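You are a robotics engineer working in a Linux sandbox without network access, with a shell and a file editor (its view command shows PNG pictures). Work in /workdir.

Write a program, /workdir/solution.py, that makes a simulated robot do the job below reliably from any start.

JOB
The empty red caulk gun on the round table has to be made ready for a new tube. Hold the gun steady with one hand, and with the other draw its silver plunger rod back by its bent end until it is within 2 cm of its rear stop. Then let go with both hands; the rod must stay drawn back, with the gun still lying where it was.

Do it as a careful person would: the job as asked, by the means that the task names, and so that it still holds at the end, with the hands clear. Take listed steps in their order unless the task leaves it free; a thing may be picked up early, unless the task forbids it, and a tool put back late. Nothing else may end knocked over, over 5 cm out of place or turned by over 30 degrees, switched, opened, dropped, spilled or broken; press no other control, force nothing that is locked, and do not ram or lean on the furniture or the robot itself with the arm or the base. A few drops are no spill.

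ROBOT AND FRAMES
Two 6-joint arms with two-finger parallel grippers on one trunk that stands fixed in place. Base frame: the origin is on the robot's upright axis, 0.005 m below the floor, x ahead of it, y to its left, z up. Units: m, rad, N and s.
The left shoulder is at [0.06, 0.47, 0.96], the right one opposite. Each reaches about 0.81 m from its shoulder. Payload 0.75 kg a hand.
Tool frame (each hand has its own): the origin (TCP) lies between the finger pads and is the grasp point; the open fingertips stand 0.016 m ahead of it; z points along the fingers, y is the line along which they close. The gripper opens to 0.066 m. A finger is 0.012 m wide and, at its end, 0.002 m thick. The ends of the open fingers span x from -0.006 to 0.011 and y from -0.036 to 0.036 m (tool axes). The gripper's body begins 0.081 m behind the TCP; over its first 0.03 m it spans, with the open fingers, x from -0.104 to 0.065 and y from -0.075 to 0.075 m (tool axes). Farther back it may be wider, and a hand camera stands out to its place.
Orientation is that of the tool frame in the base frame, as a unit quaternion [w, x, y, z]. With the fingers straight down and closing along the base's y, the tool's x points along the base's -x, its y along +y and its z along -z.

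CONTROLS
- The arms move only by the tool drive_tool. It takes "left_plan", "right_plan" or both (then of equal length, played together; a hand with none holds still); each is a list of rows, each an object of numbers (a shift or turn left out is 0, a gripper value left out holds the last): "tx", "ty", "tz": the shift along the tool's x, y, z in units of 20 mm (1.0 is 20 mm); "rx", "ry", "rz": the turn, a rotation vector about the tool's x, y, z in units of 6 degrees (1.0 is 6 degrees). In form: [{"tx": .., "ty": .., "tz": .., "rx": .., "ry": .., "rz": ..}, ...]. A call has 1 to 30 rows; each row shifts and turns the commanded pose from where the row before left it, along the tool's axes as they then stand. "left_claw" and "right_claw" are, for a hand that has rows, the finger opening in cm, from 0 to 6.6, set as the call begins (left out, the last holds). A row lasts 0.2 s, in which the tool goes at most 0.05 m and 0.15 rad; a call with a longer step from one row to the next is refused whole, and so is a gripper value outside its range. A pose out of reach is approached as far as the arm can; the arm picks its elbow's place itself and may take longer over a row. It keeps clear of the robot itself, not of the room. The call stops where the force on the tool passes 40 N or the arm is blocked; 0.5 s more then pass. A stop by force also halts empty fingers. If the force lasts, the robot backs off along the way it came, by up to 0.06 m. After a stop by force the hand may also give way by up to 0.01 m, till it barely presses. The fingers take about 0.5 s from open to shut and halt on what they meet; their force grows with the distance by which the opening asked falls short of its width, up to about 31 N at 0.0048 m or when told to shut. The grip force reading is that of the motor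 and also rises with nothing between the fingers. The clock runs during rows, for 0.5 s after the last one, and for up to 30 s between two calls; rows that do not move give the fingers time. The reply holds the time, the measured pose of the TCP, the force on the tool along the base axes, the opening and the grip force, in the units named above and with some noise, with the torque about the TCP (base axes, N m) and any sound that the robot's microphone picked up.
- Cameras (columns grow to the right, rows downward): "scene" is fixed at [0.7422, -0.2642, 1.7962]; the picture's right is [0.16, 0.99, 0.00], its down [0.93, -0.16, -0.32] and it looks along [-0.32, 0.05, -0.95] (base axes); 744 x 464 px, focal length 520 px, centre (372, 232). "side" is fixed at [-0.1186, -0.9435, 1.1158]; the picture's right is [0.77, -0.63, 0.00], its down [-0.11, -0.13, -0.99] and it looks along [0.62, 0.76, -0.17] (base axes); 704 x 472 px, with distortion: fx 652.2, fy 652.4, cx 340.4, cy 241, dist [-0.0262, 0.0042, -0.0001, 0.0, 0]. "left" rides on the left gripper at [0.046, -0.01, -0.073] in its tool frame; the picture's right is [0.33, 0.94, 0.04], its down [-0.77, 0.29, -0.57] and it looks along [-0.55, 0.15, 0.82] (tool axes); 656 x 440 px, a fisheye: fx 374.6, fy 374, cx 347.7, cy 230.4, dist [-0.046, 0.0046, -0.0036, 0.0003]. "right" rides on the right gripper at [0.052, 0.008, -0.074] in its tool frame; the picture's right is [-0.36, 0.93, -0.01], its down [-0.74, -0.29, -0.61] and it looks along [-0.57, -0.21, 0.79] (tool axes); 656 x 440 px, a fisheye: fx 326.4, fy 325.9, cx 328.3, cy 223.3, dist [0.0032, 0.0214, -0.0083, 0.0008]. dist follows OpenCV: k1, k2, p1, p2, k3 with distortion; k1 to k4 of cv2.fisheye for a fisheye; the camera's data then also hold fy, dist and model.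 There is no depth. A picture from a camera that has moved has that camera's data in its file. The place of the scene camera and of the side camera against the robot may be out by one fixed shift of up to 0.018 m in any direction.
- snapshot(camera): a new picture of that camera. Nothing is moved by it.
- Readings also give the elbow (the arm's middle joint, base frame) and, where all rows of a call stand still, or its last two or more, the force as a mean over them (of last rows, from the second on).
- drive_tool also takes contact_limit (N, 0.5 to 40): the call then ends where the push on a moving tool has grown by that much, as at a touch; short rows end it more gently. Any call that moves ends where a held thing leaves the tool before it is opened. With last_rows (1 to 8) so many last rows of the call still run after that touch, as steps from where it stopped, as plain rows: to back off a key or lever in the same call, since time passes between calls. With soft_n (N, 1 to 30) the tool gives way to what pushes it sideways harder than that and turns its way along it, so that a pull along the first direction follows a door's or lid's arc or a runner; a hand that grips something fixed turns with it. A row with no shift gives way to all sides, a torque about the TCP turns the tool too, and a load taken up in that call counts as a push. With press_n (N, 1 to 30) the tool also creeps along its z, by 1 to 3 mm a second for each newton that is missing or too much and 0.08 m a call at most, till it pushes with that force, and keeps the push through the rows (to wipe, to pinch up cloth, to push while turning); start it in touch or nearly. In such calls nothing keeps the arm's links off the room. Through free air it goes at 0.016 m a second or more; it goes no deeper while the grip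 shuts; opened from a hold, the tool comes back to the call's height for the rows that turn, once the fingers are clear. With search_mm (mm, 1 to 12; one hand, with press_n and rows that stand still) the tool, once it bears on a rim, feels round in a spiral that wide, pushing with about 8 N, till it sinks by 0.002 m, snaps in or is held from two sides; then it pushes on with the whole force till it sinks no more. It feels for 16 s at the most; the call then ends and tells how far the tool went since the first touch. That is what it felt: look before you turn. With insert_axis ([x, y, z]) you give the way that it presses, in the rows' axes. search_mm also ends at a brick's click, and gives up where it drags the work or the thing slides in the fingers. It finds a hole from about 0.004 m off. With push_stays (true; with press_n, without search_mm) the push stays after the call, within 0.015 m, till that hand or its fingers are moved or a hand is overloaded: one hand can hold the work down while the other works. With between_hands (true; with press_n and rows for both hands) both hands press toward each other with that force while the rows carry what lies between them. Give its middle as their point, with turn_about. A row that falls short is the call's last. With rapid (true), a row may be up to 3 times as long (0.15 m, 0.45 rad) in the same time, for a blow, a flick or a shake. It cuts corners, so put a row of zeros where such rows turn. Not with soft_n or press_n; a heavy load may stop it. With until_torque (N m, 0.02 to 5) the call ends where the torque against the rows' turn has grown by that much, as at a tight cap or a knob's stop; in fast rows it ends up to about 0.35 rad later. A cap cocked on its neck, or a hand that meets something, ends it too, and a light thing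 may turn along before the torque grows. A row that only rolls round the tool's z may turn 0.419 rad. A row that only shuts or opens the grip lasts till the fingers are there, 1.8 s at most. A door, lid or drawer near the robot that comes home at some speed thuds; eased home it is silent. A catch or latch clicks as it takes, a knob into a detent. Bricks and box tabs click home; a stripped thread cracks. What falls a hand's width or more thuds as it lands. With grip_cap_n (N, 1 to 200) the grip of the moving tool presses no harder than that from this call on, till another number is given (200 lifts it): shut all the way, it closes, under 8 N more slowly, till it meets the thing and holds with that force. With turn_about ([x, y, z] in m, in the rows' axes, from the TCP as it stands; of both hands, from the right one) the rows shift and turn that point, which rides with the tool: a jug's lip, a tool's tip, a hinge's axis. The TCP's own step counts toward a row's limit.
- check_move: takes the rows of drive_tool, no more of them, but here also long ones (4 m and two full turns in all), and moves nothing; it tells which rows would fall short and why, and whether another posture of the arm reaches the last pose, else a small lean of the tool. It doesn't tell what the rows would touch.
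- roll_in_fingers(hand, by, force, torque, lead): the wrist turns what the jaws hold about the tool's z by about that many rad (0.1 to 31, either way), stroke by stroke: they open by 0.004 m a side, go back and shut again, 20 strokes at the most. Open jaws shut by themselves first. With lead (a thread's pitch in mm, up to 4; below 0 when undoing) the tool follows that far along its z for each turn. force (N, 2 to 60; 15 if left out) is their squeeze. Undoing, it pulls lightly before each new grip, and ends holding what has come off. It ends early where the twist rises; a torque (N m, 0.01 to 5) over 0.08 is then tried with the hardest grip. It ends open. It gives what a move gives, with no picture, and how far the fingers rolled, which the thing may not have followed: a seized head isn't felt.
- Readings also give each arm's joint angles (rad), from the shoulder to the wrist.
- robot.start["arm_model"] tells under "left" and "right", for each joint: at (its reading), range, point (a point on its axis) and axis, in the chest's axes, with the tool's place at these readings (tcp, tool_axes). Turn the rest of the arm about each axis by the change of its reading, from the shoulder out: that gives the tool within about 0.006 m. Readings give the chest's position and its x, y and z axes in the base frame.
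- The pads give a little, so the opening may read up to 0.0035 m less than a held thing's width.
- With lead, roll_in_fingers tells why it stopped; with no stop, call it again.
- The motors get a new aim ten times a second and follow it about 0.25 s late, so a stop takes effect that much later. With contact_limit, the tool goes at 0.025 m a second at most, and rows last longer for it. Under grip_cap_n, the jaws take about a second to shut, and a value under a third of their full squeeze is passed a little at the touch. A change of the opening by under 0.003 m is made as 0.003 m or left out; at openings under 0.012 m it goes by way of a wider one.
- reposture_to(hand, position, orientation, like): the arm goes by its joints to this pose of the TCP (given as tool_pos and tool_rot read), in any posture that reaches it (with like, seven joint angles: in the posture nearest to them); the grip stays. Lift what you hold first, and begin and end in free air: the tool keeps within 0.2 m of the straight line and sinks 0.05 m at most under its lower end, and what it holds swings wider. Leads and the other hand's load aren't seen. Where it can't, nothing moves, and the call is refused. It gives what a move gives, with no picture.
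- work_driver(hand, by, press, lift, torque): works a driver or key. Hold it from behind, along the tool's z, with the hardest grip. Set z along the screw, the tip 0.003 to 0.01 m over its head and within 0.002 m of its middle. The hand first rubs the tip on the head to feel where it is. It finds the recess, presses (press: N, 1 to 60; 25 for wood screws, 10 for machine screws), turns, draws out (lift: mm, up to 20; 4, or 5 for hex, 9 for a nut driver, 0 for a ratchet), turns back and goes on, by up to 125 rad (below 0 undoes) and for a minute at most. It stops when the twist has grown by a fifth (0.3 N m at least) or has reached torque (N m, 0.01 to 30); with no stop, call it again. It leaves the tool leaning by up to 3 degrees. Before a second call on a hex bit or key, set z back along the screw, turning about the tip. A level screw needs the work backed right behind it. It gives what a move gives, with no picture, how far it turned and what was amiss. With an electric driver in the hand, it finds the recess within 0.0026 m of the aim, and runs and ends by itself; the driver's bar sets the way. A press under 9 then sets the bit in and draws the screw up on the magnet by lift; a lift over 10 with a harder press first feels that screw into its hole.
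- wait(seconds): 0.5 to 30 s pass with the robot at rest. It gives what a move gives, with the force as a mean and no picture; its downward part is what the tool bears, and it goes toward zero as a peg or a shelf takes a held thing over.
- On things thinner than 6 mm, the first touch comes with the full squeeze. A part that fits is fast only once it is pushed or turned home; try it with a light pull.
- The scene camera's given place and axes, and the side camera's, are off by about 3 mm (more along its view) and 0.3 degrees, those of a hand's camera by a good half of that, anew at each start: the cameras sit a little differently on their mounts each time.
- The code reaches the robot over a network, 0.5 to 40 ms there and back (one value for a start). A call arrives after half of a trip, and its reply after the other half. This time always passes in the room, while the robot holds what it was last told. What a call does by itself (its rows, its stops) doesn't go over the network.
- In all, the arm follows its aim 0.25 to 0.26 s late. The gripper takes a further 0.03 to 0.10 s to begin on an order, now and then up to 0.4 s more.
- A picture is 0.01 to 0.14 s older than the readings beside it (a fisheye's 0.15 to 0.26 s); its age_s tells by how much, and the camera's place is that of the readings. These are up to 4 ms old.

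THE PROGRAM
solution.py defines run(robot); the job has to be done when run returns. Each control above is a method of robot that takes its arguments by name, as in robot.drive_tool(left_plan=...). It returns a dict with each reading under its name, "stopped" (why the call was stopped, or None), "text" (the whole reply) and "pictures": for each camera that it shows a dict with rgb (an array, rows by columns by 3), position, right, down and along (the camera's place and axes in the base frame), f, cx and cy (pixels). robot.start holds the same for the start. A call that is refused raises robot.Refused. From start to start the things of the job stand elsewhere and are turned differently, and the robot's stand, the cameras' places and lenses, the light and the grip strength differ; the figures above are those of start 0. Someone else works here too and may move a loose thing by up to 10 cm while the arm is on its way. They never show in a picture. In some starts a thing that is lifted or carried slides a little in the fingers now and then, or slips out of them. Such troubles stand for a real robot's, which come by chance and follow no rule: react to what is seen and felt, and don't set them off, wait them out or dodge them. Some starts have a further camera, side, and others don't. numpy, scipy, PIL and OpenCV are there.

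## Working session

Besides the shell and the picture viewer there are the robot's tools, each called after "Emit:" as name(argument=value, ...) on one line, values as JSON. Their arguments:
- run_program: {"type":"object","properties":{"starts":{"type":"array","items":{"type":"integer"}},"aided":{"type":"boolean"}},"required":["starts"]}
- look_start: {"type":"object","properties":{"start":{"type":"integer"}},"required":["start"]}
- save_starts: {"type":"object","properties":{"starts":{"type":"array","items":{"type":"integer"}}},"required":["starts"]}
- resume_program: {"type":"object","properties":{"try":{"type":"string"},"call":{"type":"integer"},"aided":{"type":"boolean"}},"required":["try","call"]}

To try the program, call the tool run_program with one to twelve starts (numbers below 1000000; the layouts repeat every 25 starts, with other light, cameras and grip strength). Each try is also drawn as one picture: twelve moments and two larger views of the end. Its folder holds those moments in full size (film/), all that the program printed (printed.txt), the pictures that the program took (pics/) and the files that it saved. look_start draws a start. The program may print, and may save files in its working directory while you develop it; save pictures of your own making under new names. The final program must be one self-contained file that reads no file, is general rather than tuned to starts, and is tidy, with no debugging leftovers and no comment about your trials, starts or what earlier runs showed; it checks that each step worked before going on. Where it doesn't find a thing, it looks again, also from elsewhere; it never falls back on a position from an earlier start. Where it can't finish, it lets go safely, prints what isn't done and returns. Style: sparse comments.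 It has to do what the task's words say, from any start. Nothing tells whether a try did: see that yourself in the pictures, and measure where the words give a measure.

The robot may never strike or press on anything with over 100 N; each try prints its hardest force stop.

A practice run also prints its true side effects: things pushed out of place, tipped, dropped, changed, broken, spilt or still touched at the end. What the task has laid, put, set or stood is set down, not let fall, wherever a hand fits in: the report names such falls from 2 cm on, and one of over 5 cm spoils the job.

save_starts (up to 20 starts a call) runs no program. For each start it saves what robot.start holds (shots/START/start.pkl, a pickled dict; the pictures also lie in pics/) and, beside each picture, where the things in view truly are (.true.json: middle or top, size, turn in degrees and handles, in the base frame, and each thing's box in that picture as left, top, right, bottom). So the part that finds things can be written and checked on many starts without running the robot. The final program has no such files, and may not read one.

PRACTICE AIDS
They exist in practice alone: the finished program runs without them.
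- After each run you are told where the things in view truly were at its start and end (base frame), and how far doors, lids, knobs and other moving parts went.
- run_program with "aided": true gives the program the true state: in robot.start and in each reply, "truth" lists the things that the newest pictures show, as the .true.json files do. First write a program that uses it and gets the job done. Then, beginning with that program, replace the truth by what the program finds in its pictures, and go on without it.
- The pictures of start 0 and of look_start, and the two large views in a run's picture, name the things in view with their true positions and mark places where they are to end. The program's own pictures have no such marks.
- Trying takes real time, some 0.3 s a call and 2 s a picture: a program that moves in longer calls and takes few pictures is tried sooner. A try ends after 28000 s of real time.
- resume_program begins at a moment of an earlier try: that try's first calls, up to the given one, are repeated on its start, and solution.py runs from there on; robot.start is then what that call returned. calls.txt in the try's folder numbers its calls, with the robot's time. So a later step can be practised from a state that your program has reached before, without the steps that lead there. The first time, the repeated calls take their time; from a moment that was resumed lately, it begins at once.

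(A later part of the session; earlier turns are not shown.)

```bash
cd /workdir/dev && cat build.sh && cat src/1_geometry.py src/2_vision.py
```

```text
cd /workdir/dev; cat src/[1-5]*.py > sol.py
if [ "$1" = final ]; then cp sol.py ../solution.py; else cat sol.py debug.py > ../solution.py; fi
"""Hold the caulk gun with one hand and draw its plunger rod back with the other."""
import copy
import itertools
from dataclasses import dataclass, replace
from functools import lru_cache

import cv2
import numpy as np
from numpy.linalg import inv, norm
from scipy.spatial import ConvexHull, cKDTree
from scipy.spatial.transform import Rotation

X, Y, Z = np.eye(3)
NOTHING, RED, STEEL, ROBOT = range(4)


class Setback(Exception):
    """A step did not work out."""


# ---------------------------------------------------------------- geometry

def unit(v):
    v = np.asarray(v, float)
    return v / (norm(v, axis=-1, keepdims=True) + 1e-12)


def turn(vector):
    return Rotation.from_rotvec(vector).as_matrix()


def turn_vector(frame):
    return Rotation.from_matrix(frame[:3, :3]).as_rotvec()


def pose(axes, origin):
    frame = np.eye(4)
    frame[:3, :3], frame[:3, 3] = axes, origin
    return frame


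def shift(vector):
    return pose(np.eye(3), vector)


def turn_about(point, vector):
    axes = turn(vector)
    return pose(axes, point - axes @ point)


def apply(frame, points):
    return np.asarray(points) @ frame[:3, :3].T + frame[:3, 3]


class Solid:
    """A convex body; each edge lists its two corners and its two faces."""

    def __init__(self, corners, material):
        self.corners, self.material = np.array(corners, float), material
        hull = ConvexHull(self.corners)
        self.planes, face = np.unique(hull.equations.round(6) + 0.0, axis=0, return_inverse=True)
        face = face.ravel()
        self.edges = np.array([(*np.delete(hull.simplices[i], k), face[i], face[j])
                               for (i, k), j in np.ndenumerate(hull.neighbors) if face[i] < face[j]])

    def moved(self, frame):
        other = copy.copy(self)
        other.corners, other.planes = apply(frame, self.corners), self.planes @ inv(frame)
        return other


def prism(start, end, section, material):
    axis = unit(np.subtract(end, start))
    side = unit(np.cross(Z, axis))
    ring = np.asarray(section) @ [side, np.cross(axis, side)]
    return Solid(np.vstack([start + ring, end + ring]), material)


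def block(xs, ys, zs, material):
    return Solid(list(itertools.product(xs, ys, zs)), material)


def rectangle(width, height):
    return np.array(list(itertools.product((-0.5, 0.5), repeat=2))) * [width, height]


def circle(radius, sides):
    angles = np.arange(sides) * 2 * np.pi / sides
    return radius * np.c_[np.cos(angles), np.sin(angles)]


def first_hit(solids, eye, rays):
    """Index of the solid that each ray meets first, or -1."""
    depth, index = np.full(len(rays), np.inf), np.full(len(rays), -1)
    for i, solid in enumerate(solids):
        slope = solid.planes[:, :3] @ rays.T + 1e-15
        t = -(solid.planes @ np.r_[eye, 1])[:, None] / slope
        enter, leave = np.where(slope < 0, t, 0).max(0), np.where(slope > 0, t, np.inf).min(0)
        hit = (enter < leave) & (enter < depth)
        depth[hit], index[hit] = enter[hit], i
    return index


def along_edges(solid, edges, spacing):
    """Points spread over edges, with the piece of edge each stands for and its edge."""
    start = solid.corners[edges[:, 0]]
    span = solid.corners[edges[:, 1]] - start
    count = np.ceil(norm(span, axis=1) / spacing).astype(int)
    i = np.repeat(np.arange(len(edges)), count)
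    piece = span[i] / count[i, None]
    place = np.arange(len(i)) - (np.cumsum(count) - count)[i] + 0.5
    return start[i] + piece * place[:, None], piece, edges[i]


def wireframe(solids):
    return np.vstack([np.vstack([s.corners, along_edges(s, s.edges, 0.025)[0]]) for s in solids])


def gap(solids, points):
    return min((s.planes[:, :3] @ points.T + s.planes[:, 3:]).max(0).min() for s in solids)


# ---------------------------------------------------------------- the gun's shape
# Gun frame: x along the rod toward the nozzle, z out of the open cradle, the handle on the -y side.

AXIS_HEIGHT = 0.030
ROD_TRAVEL = 0.16
HANDLE_ROOT, HANDLE_END = np.array([[-0.021, -0.012, 0], [-0.0453, -0.113, 0]])
HOOK_BEND, HOOK_TIP = np.array([[-0.2002, 0, 0], [-0.2156, -0.0277, 0]])
DISC_X, PLATE_X, PLUNGER_X = 0.0153, 0.2453, 0.019


def cradle():
    angles = np.linspace(-1.34, 1.34, 7)
    spokes = np.c_[np.sin(angles), -np.cos(angles)]
    return [prism(X * DISC_X, X * PLATE_X, [r * s for r in (0.0253, 0.0283) for s in pair], RED)
            for pair in zip(spokes, spokes[1:])]


BODY = [
    block((-0.030, 0.013), (-0.017, 0.017), (-0.0105, 0.0105), RED),
    prism(X * (DISC_X - 0.0025), X * (DISC_X + 0.0025), circle(0.0283, 24), RED),
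    prism(HANDLE_ROOT, HANDLE_END, rectangle(0.0184, 0.0166), RED),
    prism([-0.0419, -0.099, -0.015], [-0.0448, -0.111, -0.015], rectangle(0.0124, 0.030), RED),  # foot
    prism([0.0044, -0.0231, 0], [0.0339, -0.1181, 0], rectangle(0.0072, 0.0132), RED),  # trigger
    *(block((PLATE_X - 0.0017, PLATE_X + 0.0017), ys, (-AXIS_HEIGHT, top), RED)
      for ys, top in [((0.0106, 0.028), 0.018), ((-0.028, -0.0106), 0.018), ((-0.0106, 0.0106), -0.0136)]),
    *cradle(),
]
ROD_AT_STOP = [
    prism(HOOK_BEND, X * PLUNGER_X, circle(0.0029, 10), STEEL),
    prism(HOOK_BEND, HOOK_TIP, circle(0.0029, 10), STEEL),
    prism(X * (PLUNGER_X - 0.0012), X * (PLUNGER_X + 0.0012), circle(0.0188, 20), STEEL),
]


@dataclass
class Gun:
    frame: np.ndarray
    rod: float  # distance of the rod from its rear stop
    match: float = 0.0  # share of the outline that the picture bears out

    def solids(self):
        return BODY + [s.moved(shift(X * self.rod)) for s in ROD_AT_STOP]

    def changed(self, step, centre):
        return Gun(self.frame @ shift(step[:3]) @ turn_about(centre, step[3:6]), self.rod + step[6])

    def distance(self, other):
        marks = [X * 0, X * PLATE_X, HANDLE_END]
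        return norm((apply(self.frame, marks) - apply(other.frame, marks))[:, :2], axis=1).max()


# ---------------------------------------------------------------- vision

DIRECTIONS = 16
GOOD_MATCH = 0.45
SEARCH_X, SEARCH_Y = (0.15, 1.05), (-0.65, 0.65)
SEARCH_HEIGHTS = (0.70, 0.74, 0.78, 0.82)
SEARCH_CELL = 0.004


def project(camera, points):
    d = points - np.asarray(camera["position"])
    x, y, z = (d @ np.asarray(camera[key]) for key in ("right", "down", "along"))
    k = camera.get("dist")
    if camera.get("model") == "fisheye":
        r = np.hypot(x, y) + 1e-12
        angle = np.arctan2(r, z)
        scale = angle * np.polyval([*k[::-1], 1], np.minimum(angle, 1.4) ** 2) / r
        a, b = x * scale, y * scale
    else:
        a, b = x / np.maximum(z, 1e-3), y / np.maximum(z, 1e-3)
        if k is not None:
            r2 = np.minimum(a * a + b * b, 2)
            scale = 1 + r2 * (k[0] + r2 * (k[1] + r2 * k[4]))
            a, b = (a * scale + 2 * k[2] * a * b + k[3] * (r2 + 2 * a * a),
                    b * scale + k[2] * (r2 + 2 * b * b) + 2 * k[3] * a * b)
    return np.stack([camera["cx"] + camera["f"] * a, camera["cy"] + camera.get("fy", camera["f"]) * b], -1)


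def edge_points(image, floor):
    """Sub-pixel edge points and the direction in which the image rises there."""
    gx, gy = (cv2.Sobel(image, cv2.CV_32F, *order, scale=1 / 8) for order in ((1, 0), (0, 1)))
    size = np.hypot(gx, gy) + 1e-9
    gx, gy = gx / size, gy / size
    v, u = np.indices(image.shape, np.float32)
    ahead, behind = (cv2.remap(size, u + s * gx, v + s * gy, cv2.INTER_LINEAR, borderValue=9) for s in (1, -1))
    keep = (size > floor) & (size > ahead) & (size >= behind) & (size > 0.3 * cv2.dilate(size, np.ones((7, 7))))
    rise = np.c_[gx[keep], gy[keep]]
    offset = 0.5 * (ahead - behind)[keep] / (2 * size - ahead - behind + 1e-9)[keep]
    return np.c_[u[keep], v[keep]] + rise * offset.clip(-0.5, 0.5)[:, None], rise


def direction_bin(vectors, bias=0.0):
    angle = np.arctan2(vectors[:, 1], vectors[:, 0])
    return np.round(angle * DIRECTIONS / (2 * np.pi) + bias).astype(int) % DIRECTIONS


class Picture:
    """A camera picture reduced to edges that point toward red and away from bright steel."""

    def __init__(self, camera, screens=()):
        self.camera, self.screens = camera, screens
        self.eye = np.asarray(camera["position"], float)
        self.colour = np.log(cv2.GaussianBlur(np.float32(camera["rgb"]), (0, 0), 1.0) + 12)
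        self.size = np.array(self.colour.shape[1::-1])
        points, normals = edge_points(self.colour @ np.float32([1, -1.4, 0.4]), 0.016)
        glints, rise = edge_points(self.colour.mean(2), 0.04)
        grey = np.ptp(self.colour[self.cells(glints + 1.5 * rise)], axis=1) < 0.3
        if len(points):
            grey &= cKDTree(points).query(glints)[0] > 1.5
        self.points, normals = np.r_[points, glints[grey]], np.r_[normals, -rise[grey]]
        if not len(self.points):
            raise Setback("a picture is blank")
        self.tree = cKDTree(np.c_[self.points, 8 * normals])
        blank = np.ones((DIRECTIONS, *self.size[::-1]), np.uint8)
        for bias in (-0.5, 0.5):
            blank[(direction_bin(normals, bias), *self.cells(self.points))] = 0
        self.distance = np.array([cv2.distanceTransform(b, cv2.DIST_L2, 3) for b in blank]).clip(0, 99)

    def cells(self, pixels):
        index = np.round(pixels.clip(0, self.size - 1)).astype(int)
        return index[..., 1], index[..., 0]

    def shows(self, pixels):
        return ((pixels > 2) & (pixels < self.size - 3)).all(-1)

    def agreement(self, pixels, normals, tolerance):
        """Offsets to the nearest like edges, and how far each is to be believed."""
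        away, nearest = self.tree.query(np.c_[pixels, 8 * normals])
        offset = ((self.points[nearest] - pixels) * normals).sum(1)
        return offset, np.exp(-0.5 * (offset / tolerance) ** 2 - 0.5 * (away / (tolerance + 2.5)) ** 2)


def silhouette(solids, eye, materials=(RED, STEEL), spacing=0.004):
    """Visible points where one material ends against another or against the room."""
    parts = []
    for i, solid in enumerate(solids):
        if solid.material in materials:
            facing = solid.planes @ np.r_[eye, 1] > 0
            rim = solid.edges[facing[solid.edges[:, 2]] != facing[solid.edges[:, 3]]]
            points, pieces, edges = along_edges(solid, rim, spacing)
            parts.append((points, pieces, solid.planes[edges[:, 2:], :3].sum(1), np.full(len(points), i)))
    points, pieces, outer, owner = (np.concatenate(column) for column in zip(*parts))
    outward = unit(np.cross(pieces, points - eye))
    outward *= np.sign((outward * outer).sum(1))[:, None]
    material = np.array([s.material for s in solids] + [NOTHING])
    beyond = material[first_hit(solids, eye, points + 4e-4 * outward - eye)]
    keep = first_hit(solids, eye, points - 1e-4 * outward - eye) == owner
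    keep &= (beyond != material[owner]) & (beyond != ROBOT)
    steel = material[owner] == STEEL
    redder = np.where(steel[:, None], outward, -outward)
    return points[keep], pieces[keep], redder[keep], steel[keep]


class Outline:
    """The gun's outline in a picture, and how it moves with a shift, a turn and the rod's slide."""

    def __init__(self, picture, gun, centre=X * 0, materials=(RED, STEEL)):
        self.picture = picture
        to_gun = inv(gun.frame)
        solids = gun.solids() + [s.moved(to_gun) for s in picture.screens]
        found = silhouette(solids, apply(to_gun, picture.eye), materials)
        shown = picture.shows(project(picture.camera, apply(gun.frame, found[0])))
        points, pieces, redder, steel = (column[shown] for column in found)
        self.pixels, *beside = (project(picture.camera, apply(gun.frame, points + 1e-5 * d))
                                for d in (0, X, Y, Z))
        slope = (np.stack(beside, -1) - self.pixels[..., None]) / 1e-5
        tangents = np.einsum("nij,nj->ni", slope, pieces)
        self.lengths = norm(tangents, axis=1)
        self.normals = unit(tangents[:, ::-1] * [1, -1])
        self.normals *= np.sign(np.einsum("ni,nij,nj->n", self.normals, slope, redder))[:, None]
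        self.motion = np.concatenate(
            [slope, np.cross((points - centre)[:, None], slope), slope[..., :1] * steel[:, None, None]], -1)

    def support(self, step=np.zeros(7)):
        """Length of outline, in pixels, that lies on edges of the picture."""
        return self.picture.agreement(self.pixels + self.motion @ step, self.normals, 1.3)[1] @ self.lengths

    def refine(self, step, spread, tolerances, taken=0):
        across = np.einsum("ni,nij->nj", self.normals, self.motion)
        for tolerance in tolerances:
            offset, belief = self.picture.agreement(self.pixels + self.motion @ step, self.normals, tolerance)
            weighted = across.T * (belief * self.lengths / (20 * tolerance ** 2))
            step = step + np.linalg.solve(weighted @ across + np.diag(spread ** -2),
                                          weighted @ offset - (step + taken) / spread ** 2)
        return step


def fit(picture, gun, spread, centre=X * 0):
    """The gun that suits the picture best, within about `spread` of the given one."""
    spread = np.array(spread)
    outline = Outline(picture, gun, centre)
    if len(outline.pixels) < 20:
        return replace(gun, match=0.0)
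    steps = np.random.default_rng(0).normal(size=(5000, 7)) * spread
    reach = np.clip(np.median(norm(outline.motion * spread, axis=(1, 2))) / 5, 2, 9)
    cells = picture.cells(outline.pixels + np.tensordot(steps, outline.motion, (1, 2)))
    away = picture.distance[(direction_bin(outline.normals), *cells)]
    promising = steps[np.argsort(-np.exp(-0.5 * (away / reach) ** 2) @ outline.lengths)[:16]]
    taken = max((outline.refine(step, spread, np.geomspace(1.5 * reach, 1.5, 7)) for step in promising),
                key=outline.support)
    for tolerances in ((4, 3, 2), (2, 1.5, 1.5), (1.2, 1.2, 1.2)):
        outline = Outline(picture, gun.changed(taken, centre), centre)
        step = outline.refine(np.zeros(7), spread, tolerances, taken)
        taken = taken + step
    return replace(gun.changed(taken, centre), match=outline.support(step) / max(outline.lengths.sum(), 350))


def measure_rod(picture, gun):
    """The rod's distance from its stop, and the lead, in pixels of outline, over any other reading."""
    places = np.arange(0, ROD_TRAVEL + 0.001, 0.002)
    outlines = (Outline(picture, replace(gun, rod=place), materials=[STEEL]) for place in places)
    evidence = np.array([o.support() - 0.3 * o.lengths.sum() for o in outlines])
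    best = places[evidence.argmax()]
    return best, evidence.max() - evidence[abs(places - best) > 0.011].max()


def likely_frames(picture):
    """Poses at which the gun's body, as seen from above, lies on the most edges."""
    points, _, redder, _ = silhouette(BODY, np.array([0.1, 0, 2.0]), spacing=0.008)
    points, redder = points[abs(points[:, 2]) < 0.02] - 0.1 * X, redder[abs(points[:, 2]) < 0.02]
    grid = np.stack(np.meshgrid(np.arange(*SEARCH_X, SEARCH_CELL), np.arange(*SEARCH_Y, SEARCH_CELL), 0,
                                indexing="ij"), -1)[:, :, 0]
    rows, columns = grid.shape[:2]
    margin = int(0.22 / SEARCH_CELL)
    found = []
    for height in SEARCH_HEIGHTS:
        plane = (grid + height * Z).reshape(-1, 3)
        pixels, dx, dy = (project(picture.camera, plane + SEARCH_CELL * d) for d in (0, X, Y))
        dx, dy = dx - pixels, dy - pixels
        reach = np.maximum(np.minimum(norm(dx, axis=1), norm(dy, axis=1)), 1.5)
        nearness = []
        for nx, ny in circle(1, DIRECTIONS):
            normals = (nx * dy - ny * dx)[:, ::-1] * [-1, 1]
            away = picture.distance[(direction_bin(normals), *picture.cells(pixels))]
            near = 100 * np.exp(-0.5 * (away / reach) ** 2) * picture.shows(pixels)
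            near = near.reshape(rows, columns)
            nearness.append(np.pad(np.int16(near - cv2.blur(near, (13, 13))), margin))
        for yaw in np.radians(np.arange(0, 360, 3)):
            axes = turn(Z * yaw)
            offsets = np.round(points @ axes.T / SEARCH_CELL).astype(int) + margin
            score = sum(nearness[b][i:i + rows, j:j + columns]
                        for (i, j, _), b in zip(offsets, direction_bin(redder @ axes.T)))
            found.append((score.max(), pose(axes, plane[score.argmax()]) @ shift(-0.1 * X)))
    return [frame for _, frame in sorted(found, key=lambda entry: -entry[0])]


def find_gun(picture, tilt=0.01):
    """Search a whole picture; `tilt` is the doubt about the camera's own attitude."""
    tried, best = [], None
    for frame in likely_frames(picture):
        guess = Gun(frame, ROD_TRAVEL / 2)
        if any(guess.distance(other) < 0.03 for other in tried):
            continue
        tried.append(guess)
        gun = fit(picture, guess, [0.006, 0.006, 0.02, 0.08, tilt, 0.03, 0.03], 0.1 * X)
        if best is None or gun.match > best.match:
            best = gun
        if len(tried) == 5 or best.match > 0.6:
            break
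    sight = unit(apply(best.frame, 0.1 * X) - picture.eye)
    best = max((fit(picture, Gun(shift(sight * depth) @ best.frame, best.rod),
                    [0.004, 0.004, 0.012, 0.08, tilt / 2, 0.01, 0.01], 0.1 * X) for depth in (-0.035, 0, 0.035)),
               key=lambda gun: gun.match)
    best.rod = measure_rod(picture, best)[0]
    return best if best.match > GOOD_MATCH else None
```

```bash
cd /workdir/dev && cat src/3_arms.py src/4_grips.py
```

```text
# ---------------------------------------------------------------- arms

JOINTS = [0, 1, 3, 4, 5, 6]
JOINT_LAG = np.array([0.004, 0.020, 0.015, 0.007, 0.008, 0.005])  # by friction, either way
FULL_OPENING = 0.066
HAND_BODY = [
    block((-0.033, 0.033), (-0.075, 0.075), (-0.100, -0.075), ROBOT),
    block((-0.035, 0.035), (-0.040, 0.040), (-0.230, -0.100), ROBOT),
    block((-0.104, -0.035), (-0.025, 0.025), (-0.135, -0.085), ROBOT),
    block((0.033, 0.067), (-0.028, 0.028), (-0.097, -0.067), ROBOT),
]


@lru_cache
def fingers(opening, margin=0.0):
    sections = [(0.016 + margin, 0.0065, 0.003), (-0.038, 0.016, 0.030), (-0.081, 0.016, 0.034)]
    return [Solid([(x * (half + margin), side * (opening / 2 + y), z) for z, half, thick in sections
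                   for x in (-1, 1) for y in (-margin, thick + margin)], ROBOT) for side in (-1, 1)]


@lru_cache
def hand_points(opening):
    return wireframe(HAND_BODY + fingers(opening))


class Kinematics:
    """Waist, shoulder, elbow and a three-axis wrist, from the robot's own arm model."""

    def __init__(self, start, name):
        model = start["arm_model"][name]
        chest = pose(np.transpose(start["chest axes"]), start["chest position"])
        self.rest, self.limits, points, axes = (
            np.array(model[key], float)[JOINTS] for key in ("at", "range", "point", "axis"))
        self.points, self.axes = apply(chest, points), unit(axes @ chest[:3, :3].T)
        self.shoulder, self.elbow, self.wrist = self.points[[1, 2, 4]]
        self.tool = chest @ pose(np.transpose(model["tool_axes"]), model["tcp"])
        self.limits += np.outer(JOINT_LAG + 0.005, [1, -1])
        self.limits[3] = self.limits[3].clip(-1.9, 1.9)
        self.limits[4, 0] = 0.15  # the wrist stays bent one way, clear of its singularity

    def forward(self, joints):
        frame = np.eye(4)
        for point, vector in zip(self.points, self.axes * (joints - self.rest)[:, None]):
            frame = frame @ turn_about(point, vector)
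        return frame @ self.tool

    def arm_angles(self, wrist):
        upper, fore = norm(self.elbow - self.shoulder), norm(self.wrist - self.elbow)
        d = wrist - self.shoulder
        r = norm(d)
        if not 0.1 < r < upper + fore:
            return None
        return np.array([np.arctan2(d[1], d[0]) * self.axes[0, 2],
                         -np.arcsin(d[2] / r) - np.arccos((upper ** 2 + r ** 2 - fore ** 2) / (2 * upper * r)),
                         -np.arccos((upper ** 2 + fore ** 2 - r ** 2) / (2 * upper * fore))])

    def solve(self, tool):
        change = tool @ inv(self.tool)
        angles = self.arm_angles(apply(change, self.wrist))
        if angles is None:
            return None
        arm = angles - self.arm_angles(self.wrist)
        waist, shoulder, elbow = turn(self.axes[:3] * arm[:, None])
        bend = turn(self.axes[4] * self.rest[4])
        basis = np.stack([self.axes[3], self.axes[4], np.cross(self.axes[3], self.axes[4])], 1)
        m = (waist @ shoulder @ elbow @ basis).T @ change[:3, :3] @ bend @ basis
        roll, pitch = np.arctan2(m[1, 0], -m[2, 0]), np.arccos(m[0, 0].clip(-1, 1))
        twist = np.arctan2(m[0, 1], m[0, 2]) * np.sign(self.axes[5] @ bend @ self.axes[3])
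        joints = (self.rest + np.r_[arm, roll, pitch - self.rest[4], twist] + np.pi) % (2 * np.pi) - np.pi
        return joints if ((self.limits[:, 0] < joints) & (joints < self.limits[:, 1])).all() else None

    def solve_near(self, tool, give=0.008):
        """As solve, but the hand may lean between its pads and fall short by `give`."""
        for short in np.linspace(0, give, 5):
            for lean in np.radians([0, 2, -2, 4, -4, 6, -6, 9, -9, 12, -12]):
                joints = self.solve(tool @ turn_about(0.012 * Z, Y * lean) @ shift(-Z * short))
                if joints is not None:
                    return joints
        raise Setback("a pose is out of reach")

    def strain(self, tool):
        """How awkward a pose is for the arm; infinite where it is out of reach."""
        joints = self.solve(tool)
        if joints is None:
            return np.inf
        wrist_out = norm((apply(tool @ inv(self.tool), self.wrist) - self.shoulder)[:2])
        excess = [(joints[1] - self.limits[1, 1] + 0.3) / 0.2, (0.7 - joints[2]) / 0.3, (0.6 - joints[4]) / 0.4,
                  (abs(joints[3]) - 1.0) / 0.5, (joints[4] - 1.8) / 0.2, (abs(joints[5]) - 2.5) / 0.2,
                  (0.27 - wrist_out) / 0.06]
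        return (np.maximum(excess, 0) ** 2).sum()


class Arm:
    def __init__(self, robot, name):
        self.robot, self.name = robot, name
        self.model = Kinematics(robot.start, name)
        self.slack = np.zeros(6)  # how far the command is ahead of each joint
        self.read(robot.start)

    def read(self, reply):
        w, x, y, z = reply[f"{self.name}_tool_rot"]
        self.tool = pose(Rotation.from_quat([x, y, z, w]).as_matrix(), reply[f"{self.name}_tool_pos"])
        self.joints = np.array(reply[f"{self.name}_joint angles"])[JOINTS]
        self.width = reply[f"{self.name}_width"]
        self.force = np.array(reply[f"{self.name}_ft_force"])

    def drive(self, rows, opening=None):
        order = {f"{self.name}_plan": rows}
        if opening is not None:
            order[f"{self.name}_claw"] = round(100 * min(opening, FULL_OPENING), 2)
        reply = self.robot.drive_tool(**order)
        self.read(reply)
        return reply["stopped"]

    def set_opening(self, opening):
        self.drive([{"tx": 0.0}] * 5, opening)

    def move(self, joints, pace=0.03, opening=None):
        """Go straight in joint space, leading each joint by its lag; tells why it stopped, if it did."""
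        while True:
            start, travel = self.joints, joints - self.joints
            probes = [self.model.forward(start + travel * t) for t in np.linspace(0, 1, 9)]
            hops = [inv(a) @ b for a, b in zip(probes, probes[1:])]
            count = int(8 * max(max(norm(h[:3, 3]) / pace, norm(turn_vector(h)) / 0.12) for h in hops)) + 1
            aim, rows = start + self.slack, []
            for t in np.arange(1, min(count, 24) + 1) / count:
                last, aim = aim, start + travel * t + np.clip(self.slack + 5 * travel * t, -JOINT_LAG, JOINT_LAG)
                rows += rows_between(self.model.forward(last), self.model.forward(aim))
            stopped = self.drive((rows + [{"tx": 0.0}] * 2)[:30], opening)
            self.slack = np.clip(aim - self.joints, -JOINT_LAG, JOINT_LAG) * (not stopped)
            if stopped or count <= 24:
                return stopped

    def go(self, tool, pace=0.03, opening=None):
        stopped = self.move(self.model.solve_near(tool), pace, opening)
        if stopped:
            raise Setback(stopped)

    def park(self):
        place = self.model.shoulder * [1, 0.75, 1] + [0.26, 0, 0.08]
        self.go(pose(np.diag([-1.0, 1.0, -1.0]), place), opening=FULL_OPENING)


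def rows_between(start, end):
    step = inv(start) @ end
    count = int(max(norm(step[:3, 3]) / 0.048, norm(turn_vector(step)) / 0.145)) + 1
    spin = turn_vector(step) / count
    rows = (np.r_[step[:3, 3] @ turn(spin * i) / count / 0.02, np.degrees(spin) / 6] for i in range(count))
    return [dict(zip(("tx", "ty", "tz", "rx", "ry", "rz"), row.tolist())) for row in rows]


# ---------------------------------------------------------------- choosing the grips

FINGERTIP = 0.016
LOOKOUT = 0.12


@dataclass
class Grip:
    part: str
    frame: np.ndarray  # the tool in the gun's frame, with the rod at its stop
    thickness: float
    opening: float
    cost: float

    def tool(self, gun, standoff=0.0):
        """The tool's pose on its way in; farther out it stands more upright, to see the gun."""
        frame = gun.frame @ shift(X * gun.rod * (self.part == "hook")) @ self.frame
        excess = max(0.0, np.arccos(np.clip(-frame[2, 2], -1, 1)) - np.radians(30))
        rise = turn(unit(np.cross(Z, frame[:3, 2])) * excess * min(1.0, standoff / LOOKOUT))
        return pose(rise @ frame[:3, :3], frame[:3, 3]) @ shift(-Z * standoff)


def pinches(place, approach, across):
    return [pose(np.stack([np.cross(y, approach), y, approach], 1), place) for y in (across, -across)]


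def holding_grips():
    on_handle = HANDLE_ROOT + 0.58 * (HANDLE_END - HANDLE_ROOT) + 0.004 * Z
    across_handle = unit(np.cross(Z, HANDLE_END - HANDLE_ROOT))
    for lean in np.radians(np.arange(-64, 65, 4)):
        cost = 0.6 * lean ** 2
        for frame in pinches(on_handle, turn(across_handle * lean) @ -Z, across_handle):
            yield Grip("handle", frame, 0.0184, 0.048, cost)
        approach = turn(X * lean) @ -Z
        for side in (-1, 1):
            if approach[1] * side < 0.1:
                tip = np.array([PLATE_X, 0.018 * side + 0.010 * approach[1], -0.003])
                for frame in pinches(tip - FINGERTIP * approach, approach, X):
                    yield Grip("front plate", frame, 0.0034, 0.036, cost + 0.3)
        for depth, extra in ((0.008, 1.5), (0.0, 2.2), (-0.008, 3.5)):
            tip = np.array([DISC_X, depth * approach[1], 0.0125 + 0.006 * abs(approach[1])])
            for frame in pinches(tip - FINGERTIP * approach, approach, X):
                yield Grip("rear disc", frame, 0.005, 0.036, cost + extra)


def hook_grips():
    along = unit(HOOK_TIP - HOOK_BEND)
    for roll, lean in itertools.product(np.radians(np.arange(-40, 41, 10)), np.radians(np.arange(-60, 61, 6))):
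        spin = turn(along * roll)
        across = spin @ np.cross(Z, along)
        approach = turn(across * lean) @ spin @ -Z
        for frame in pinches(HOOK_BEND + 0.016 * along - 0.004 * approach, approach, across):
            yield Grip("hook", frame, 0.0058, 0.032, 1.5 * roll ** 2 + 1.5 * lean ** 2)


def shortfall(clearance, wanted, least):
    return np.inf if clearance < least else 3 * (max(0.0, wanted - clearance) / (wanted - least)) ** 2


class Option:
    """One hand taking one grip, with the room it needs and a cost for how awkward it is."""

    def __init__(self, arm, grip, gun):
        self.arm, self.grip = arm, grip
        self.tools = [grip.tool(gun, standoff) for standoff in (0, 0.05, LOOKOUT)]
        if grip.part == "hook":
            self.tools += [grip.tool(replace(gun, rod=rod)) for rod in (gun.rod / 2, -0.01)]
        self.cost = grip.cost + max(arm.model.strain(tool) for tool in self.tools)
        if np.isfinite(self.cost):
            points = hand_points(grip.opening)
            self.solids = [solid.moved(self.tools[0]) for solid in HAND_BODY + fingers(grip.thickness)]
            self.swept = np.vstack([apply(tool, points) for tool in self.tools])
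            bulk = apply(self.tools[0], points[points[:, 2] < -0.06])
            self.cost += shortfall(bulk[:, 2].min() - gun.frame[2, 3] + AXIS_HEIGHT, 0.03, 0.008)
            self.cost += shortfall(gap(gun.solids(), apply(inv(gun.frame), bulk)), 0.02, 0.005)
            self.cost += 2 * max(0.0, 0.7 - share_in_view(self.tools[0], gun))


def share_in_view(tool, gun):
    """Roughly how much of the gun lies on the side of the hand that its camera faces."""
    marks = np.vstack([np.linspace(-0.05 * X, PLATE_X * X, 8), np.linspace(HANDLE_ROOT, HANDLE_END, 3)])
    rays = unit(apply(inv(tool) @ gun.frame, marks) - [0.05, 0, -0.073])
    return np.mean((rays[:, 0] < 0.05) & (rays @ [-0.57, 0, 0.82] > 0.55))


def options(arm, grips, gun):
    found = (Option(arm, grip, gun) for grip in grips)
    return sorted((option for option in found if np.isfinite(option.cost)), key=lambda option: option.cost)


def choose_grips(arms, gun):
    """The least awkward pair of a hand on the gun and a hand on the hook."""
    best, lowest = None, np.inf
    for holder, puller in itertools.permutations(arms):
        pulls = options(puller, list(hook_grips()), gun)
        holds = options(holder, list(holding_grips()), gun) if pulls else []
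        for hold, pull in itertools.product(holds, pulls):
            cost = hold.cost + pull.cost
            if cost < lowest and not arms_cross(hold, pull):
                cost += shortfall(gap(hold.solids, pull.swept), 0.045, 0.015)
                if cost < lowest:
                    best, lowest = (hold, pull), cost
    if best is None:
        raise Setback("the gun lies where the two hands cannot both reach it")
    return best


def arms_cross(hold, pull):
    def shadow(option):
        return np.vstack([np.linspace(option.arm.model.shoulder, apply(tool, -0.2 * Z), 15)[:, :2]
                          for tool in option.tools])
    return norm(shadow(hold)[:, None] - shadow(pull), axis=2).min() < 0.11
```

```bash
cd /workdir/dev && cat src/5_job.py debug.py common.py t5.py
```

```text
# ---------------------------------------------------------------- the job

class Job:
    def __init__(self, robot):
        self.robot = robot
        self.arms = [Arm(robot, name) for name in ("left", "right")]

    def picture(self, name):
        screens = []
        for arm in self.arms:
            parts = fingers(arm.width, 0.004) + ([] if arm.name == name else HAND_BODY)
            screens += [part.moved(arm.tool) for part in parts]
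        return Picture(self.robot.snapshot(camera=name)["pictures"][name], screens)

    def survey(self):
        for arm in self.arms:
            arm.park()
        gun = find_gun(self.picture("scene"))
        if gun is None:
            raise Setback("the gun was not found")
        return gun

    def sight(self, arm, gun, spread):
        """The gun as this hand sees it, which takes up the error of the arm's readings."""
        seen = fit(self.picture(arm.name), gun, spread, apply(inv(gun.frame), arm.tool[:3, 3]))
        if seen.match < GOOD_MATCH:
            raise Setback(f"the {arm.name} hand does not see the gun where it was")
        return seen

    def take(self, arm, grip, gun):
        arm.go(shift(0.06 * Z) @ grip.tool(gun, LOOKOUT), opening=FULL_OPENING)
        spread = [0.012] * 3 + [0.05] * 3 + [0.002]
        for standoff, tolerance in ((LOOKOUT, 0.02), (0.06, 0.008), (0.033, 0.004), (0.0, 0.003)):
            for _ in range(4):
                arm.go(grip.tool(gun, standoff), 0.015, grip.opening if standoff < 0.05 else None)
                gun = self.sight(arm, gun, spread)
                spread = [0.006] * 3 + [0.025] * 3 + [0.001]
                miss = (inv(grip.tool(gun, standoff)) @ arm.tool)[:3, 3]
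                print('   miss', standoff, (miss * 1e3).round(1), np.degrees(turn_vector(inv(grip.tool(gun, standoff)) @ arm.tool)).round(1))
                if abs(miss).max() < tolerance:
                    break
        arm.set_opening(0)
        return self.sight(arm, gun, spread)

    def attempt(self):
        gun = self.survey()
        hold, pull = choose_grips(self.arms, gun)
        print(hold.arm.name, hold.grip.part)
        held = self.take(hold.arm, hold.grip, gun)
        seen = self.take(pull.arm, pull.grip, gun)
        start = pull.arm.tool
        back = -unit(gun.frame[:3, 0] * [1, 1, 0])
        for d in (0.01, 0.02, 0.04, 0.06, 0.08, 0.10, 0.11, 0.12, 0.125, 0.13):
            pull.arm.move(pull.arm.model.solve_near(shift(back * d) @ start), 0.005)
            if d in (0.02, 0.06, 0.11, 0.13):
                for name, g in ((hold.arm.name, held), (pull.arm.name, seen), ("scene", gun)):
                    p = self.picture(name)
                    g = fit(p, replace(g, rod=max(0, gun.rod - d)), [0.006] * 3 + [0.025] * 3 + [0.006])
                    print('   rod', name, measure_rod(p, g))
        self.picture("side")
        for option in (pull, hold):
            option.arm.set_opening(option.grip.opening)
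            option.arm.go(shift(0.01 * Z) @ option.arm.tool @ shift(-0.05 * Z), 0.01)
            option.arm.go(shift(0.10 * Z) @ option.arm.tool)
            option.arm.park()
        find_gun(self.picture("scene"))


def run(robot):
    Job(robot).attempt()


import pickle as _pk
np.set_printoptions(precision=4, suppress=True, linewidth=200)
_S = dict(n=0, call=0, truth='', depth=0)
class _Spy:
    def __init__(s, r): s._r = r; s.start = r.start; s.Refused = r.Refused
    def __getattr__(s, k):
        f = getattr(s._r, k)
        def g(**a):
            rep = f(**a); _S['call'] += 1
            T = {t['name']: t for t in rep.get('truth') or []}
            if 'red caulk gun' in T and 'red caulk gun rod' in T and k == 'snapshot':
                t = T['red caulk gun']; x = f"{t['centre']} yaw {t['yaw']} tilt {t['tilt']} rod {T['red caulk gun rod']['now']}"
                if x != _S['truth']: print('   TRUE', x)
                _S['truth'] = x
            if k == 'drive_tool':
                h = 'left' if 'left_plan' in a else 'right'; o = 'right' if h == 'left' else 'left'
                extra = [f'{q}: {rep[q]}' for q in rep if ' ' in q and not any(w in q for w in ('joint angles', 'chest', 'joints allow'))]
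                print(_S['call'], h[0], len(a[h + '_plan']), rep[h + '_tool_pos'], 'F', np.round(rep[h + '_ft_force']).astype(int), np.round(rep[o + '_ft_force']).astype(int), 'w', rep[h + '_width'], rep[o + '_width'], rep['stopped'] or '', *extra)
            return rep
        return g
_fit = fit
def fit(picture, gun, spread, centre=X * 0):
    g = _fit(picture, gun, spread, centre)
    if not _S['depth']: _log(picture, gun, spread, centre, g)
    return g
def _log(picture, gun, spread, centre, g):
    n = _S['call']; im = picture.camera['rgb'].copy()
    if g is not None:
        print(f'{n}  fit m {g.match:.2f} rod {g.rod:.4f}', g.frame[:3, 3], Rotation.from_matrix(g.frame[:3, :3]).as_euler('xyz', degrees=True).round(1), f'len {Outline(picture, g).lengths.sum():.0f}')
        for q in Outline(picture, g).pixels: cv2.circle(im, (int(q[0] * 4), int(q[1] * 4)), 3, (0, 255, 0), -1, cv2.LINE_AA, 2)
    cv2.putText(im, str(n), (5, 25), 0, .9, (255, 255, 0), 2)
    cv2.imwrite(f'fit{n:03d}.jpg', im[..., ::-1])
    _pk.dump(dict(camera=picture.camera, screens=[s.corners for s in picture.screens], prior=gun and (gun.frame, gun.rod), spread=spread, centre=centre, out=g and (g.frame, g.rod, g.match)), open(f'fit{n:03d}.pkl', 'wb'))
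_find = find_gun
def find_gun(picture, *a, **k):
    _S['depth'] += 1
    g = _find(picture, *a, **k)
    _S['depth'] -= 1
    _log(picture, None, None, None, g)
    return g
def _sb(self, *a):
    print('SETBACK', *a); Exception.__init__(self, *a)
Setback.__init__ = _sb
_run = run
def run(robot):
    import contextlib
    with open('log.txt', 'w') as f, contextlib.redirect_stdout(f):
        _run(_Spy(robot))
    print(*[l for l in open('log.txt') if l[0] not in ' 0123456789'], sep='', end='')
import pickle, json, glob, os, numpy as np, cv2
def load(s):
    st=pickle.load(open(f'/workdir/shots/{s}/start.pkl','rb'))
    T={}
    for f in sorted(glob.glob(f'/workdir/shots/{s}/pics/*.true.json')):
        for t in json.load(open(f))['things']:
            T.setdefault(t['name'],t)
    for t in json.load(open(f'/workdir/shots/{s}/pics/000_scene.true.json'))['things']:
        T[t['name']]=t
    return st,T
def grid(ims,n):
    h=max(i.shape[0] for i in ims); w=max(i.shape[1] for i in ims)
    r=(len(ims)+n-1)//n
    out=np.zeros((r*h,n*w,3),np.uint8)
    for k,i in enumerate(ims):
        out[k//n*h:k//n*h+i.shape[0],k%n*w:k%n*w+i.shape[1]]=i
    return out
def save(name,rgb): cv2.imwrite(name,np.ascontiguousarray(rgb[...,::-1]))
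def project(p,P):
    P=np.asarray(P,float)
    d=P-np.asarray(p['position'])
    x=d@np.asarray(p['right']);y=d@np.asarray(p['down']);z=d@np.asarray(p['along'])
    k=p.get('dist');m=p.get('model')
    if m=='fisheye':
        r=np.hypot(x,y)+1e-12;t=np.arctan2(r,z);t2=t*t
        s=t*(1+t2*(k[0]+t2*(k[1]+t2*(k[2]+t2*k[3]))))/r
        a,b=x*s,y*s
    else:
        a,b=x/z,y/z
        if k is not None:
            r2=a*a+b*b;s=1+r2*(k[0]+r2*(k[1]+r2*k[4]))
            a,b=a*s+2*k[2]*a*b+k[3]*(r2+2*a*a),b*s+k[2]*(r2+2*b*b)+2*k[3]*a*b
    return np.stack([p['cx']+p['f']*a,p['cy']+p.get('fy',p['f'])*b],-1)
def gunframe(T):
    g=T['red caulk gun'];r=T['red caulk gun rod'];t=T['red caulk gun trigger']
    z=-np.array(t['axis'],float);z/=np.linalg.norm(z)
    x=np.array(r['axis'],float);x-=z*(x@z);x/=np.linalg.norm(x)
    R=np.stack([x,np.cross(z,x),z],1)
    return R,np.array(t["pivot"])+R[:,1]*0.013
from common import *
from sol import *
import time,sys,types
np.set_printoptions(precision=2,suppress=True,linewidth=250)
for s in range(25):
    st,T=load(s);g=Gun(pose(*gunframe(T)),.12);t=time.time()
    r=types.SimpleNamespace(start=st);arms=[Arm(r,h) for h in('left','right')]
    try:h,p=choose_grips(arms,g)
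    except Setback as e: print(s,e);continue
    print(s,f'{time.time()-t:.1f}s',h.arm.name[0],h.grip.part,f'{h.cost:.1f}',h.grip.frame[:3,2],h.arm.model.solve(h.tools[0])[1:],'|',f'{p.cost:.1f}',p.grip.frame[:3,2],p.grip.frame[1,0].round(1),p.arm.model.solve(p.tools[-1])[1:],f'gap {gap(h.solids,p.swept):.3f}')
```

Emit:
run_program(starts=[5,0], aided=true)

```text
start 5: the program ran to its end; ended at 85 s after 77 calls; force stops 0; side effects: none; picture: runs/005_start5/film.png
truly, at the start (base frame, m): red caulk gun middle [0.554, -0.094, 0.756], turned -57.0 degrees; red caulk gun rod middle [0.56, -0.027, 0.756], slid to 0.12 (shut 0.0, open 0.16); red caulk gun trigger middle [0.489, -0.044, 0.756], turned to -0.0 degrees (shut 0.0, open 24.0); rag bundle middle [0.727, 0.114, 0.809]; tape measure middle [0.645, -0.399, 0.743], turned -52.0 degrees; rag box middle [0.736, 0.065, 0.79], turned -92.0 degrees; lid middle [0.789, -0.404, 0.955], turned -14.0 degrees; trash bag roll middle [0.739, 0.016, 0.803], turned -92.0 degrees; chuck key middle [0.751, -0.316, 0.734], turned 148.0 degrees; motor oil bottle middle [0.789, -0.404, 0.844], turned -14.0 degrees
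truly, at the end (base frame, m): red caulk gun middle [0.534, -0.097, 0.749], turned -60.0 degrees; red caulk gun rod middle [0.482, 0.073, 0.753], slid to -0.0 (shut 0.0, open 0.16); tape measure middle [0.645, -0.399, 0.743], turned -52.0 degrees
truly, parts that move: red caulk gun rod slides from 0 (shut) to 160 (open) mm: 120 at the start, -0 to 121.2 on the way, -0 at the end; red caulk gun trigger turns from 0 (shut) to 24 (open) degrees: -0 at the start, -0 to -0 on the way, -0 at the end
right front plate

start 0: the program ran to its end; ended at 82 s after 71 calls; force stops 0; side effects: none; picture: runs/005_start0/film.png
truly, at the start (base frame, m): red caulk gun middle [0.59, -0.004, 0.764], turned -39.0 degrees; red caulk gun rod middle [0.575, 0.061, 0.764], slid to 0.12 (shut 0.0, open 0.16); rag bundle middle [0.687, 0.258, 0.818]; rag box middle [0.706, 0.213, 0.801], turned -81.0 degrees; trash bag roll middle [0.719, 0.163, 0.815], turned -81.0 degrees; red caulk gun trigger middle [0.513, 0.023, 0.764], turned to -0.0 degrees (shut 0.0, open 24.0)
truly, at the end (base frame, m): red caulk gun middle [0.586, 0.004, 0.764], turned -38.0 degrees; red caulk gun rod middle [0.476, 0.144, 0.764], slid to -0.0 (shut 0.0, open 0.16); rag bundle middle [0.687, 0.258, 0.818]
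truly, parts that move: red caulk gun rod slides from 0 (shut) to 160 (open) mm: 120 at the start, -0 to 120.1 on the way, -0 at the end; red caulk gun trigger turns from 0 (shut) to 24 (open) degrees: -0 at the start, -0 to -0 on the way, -0 at the end
right handle
```

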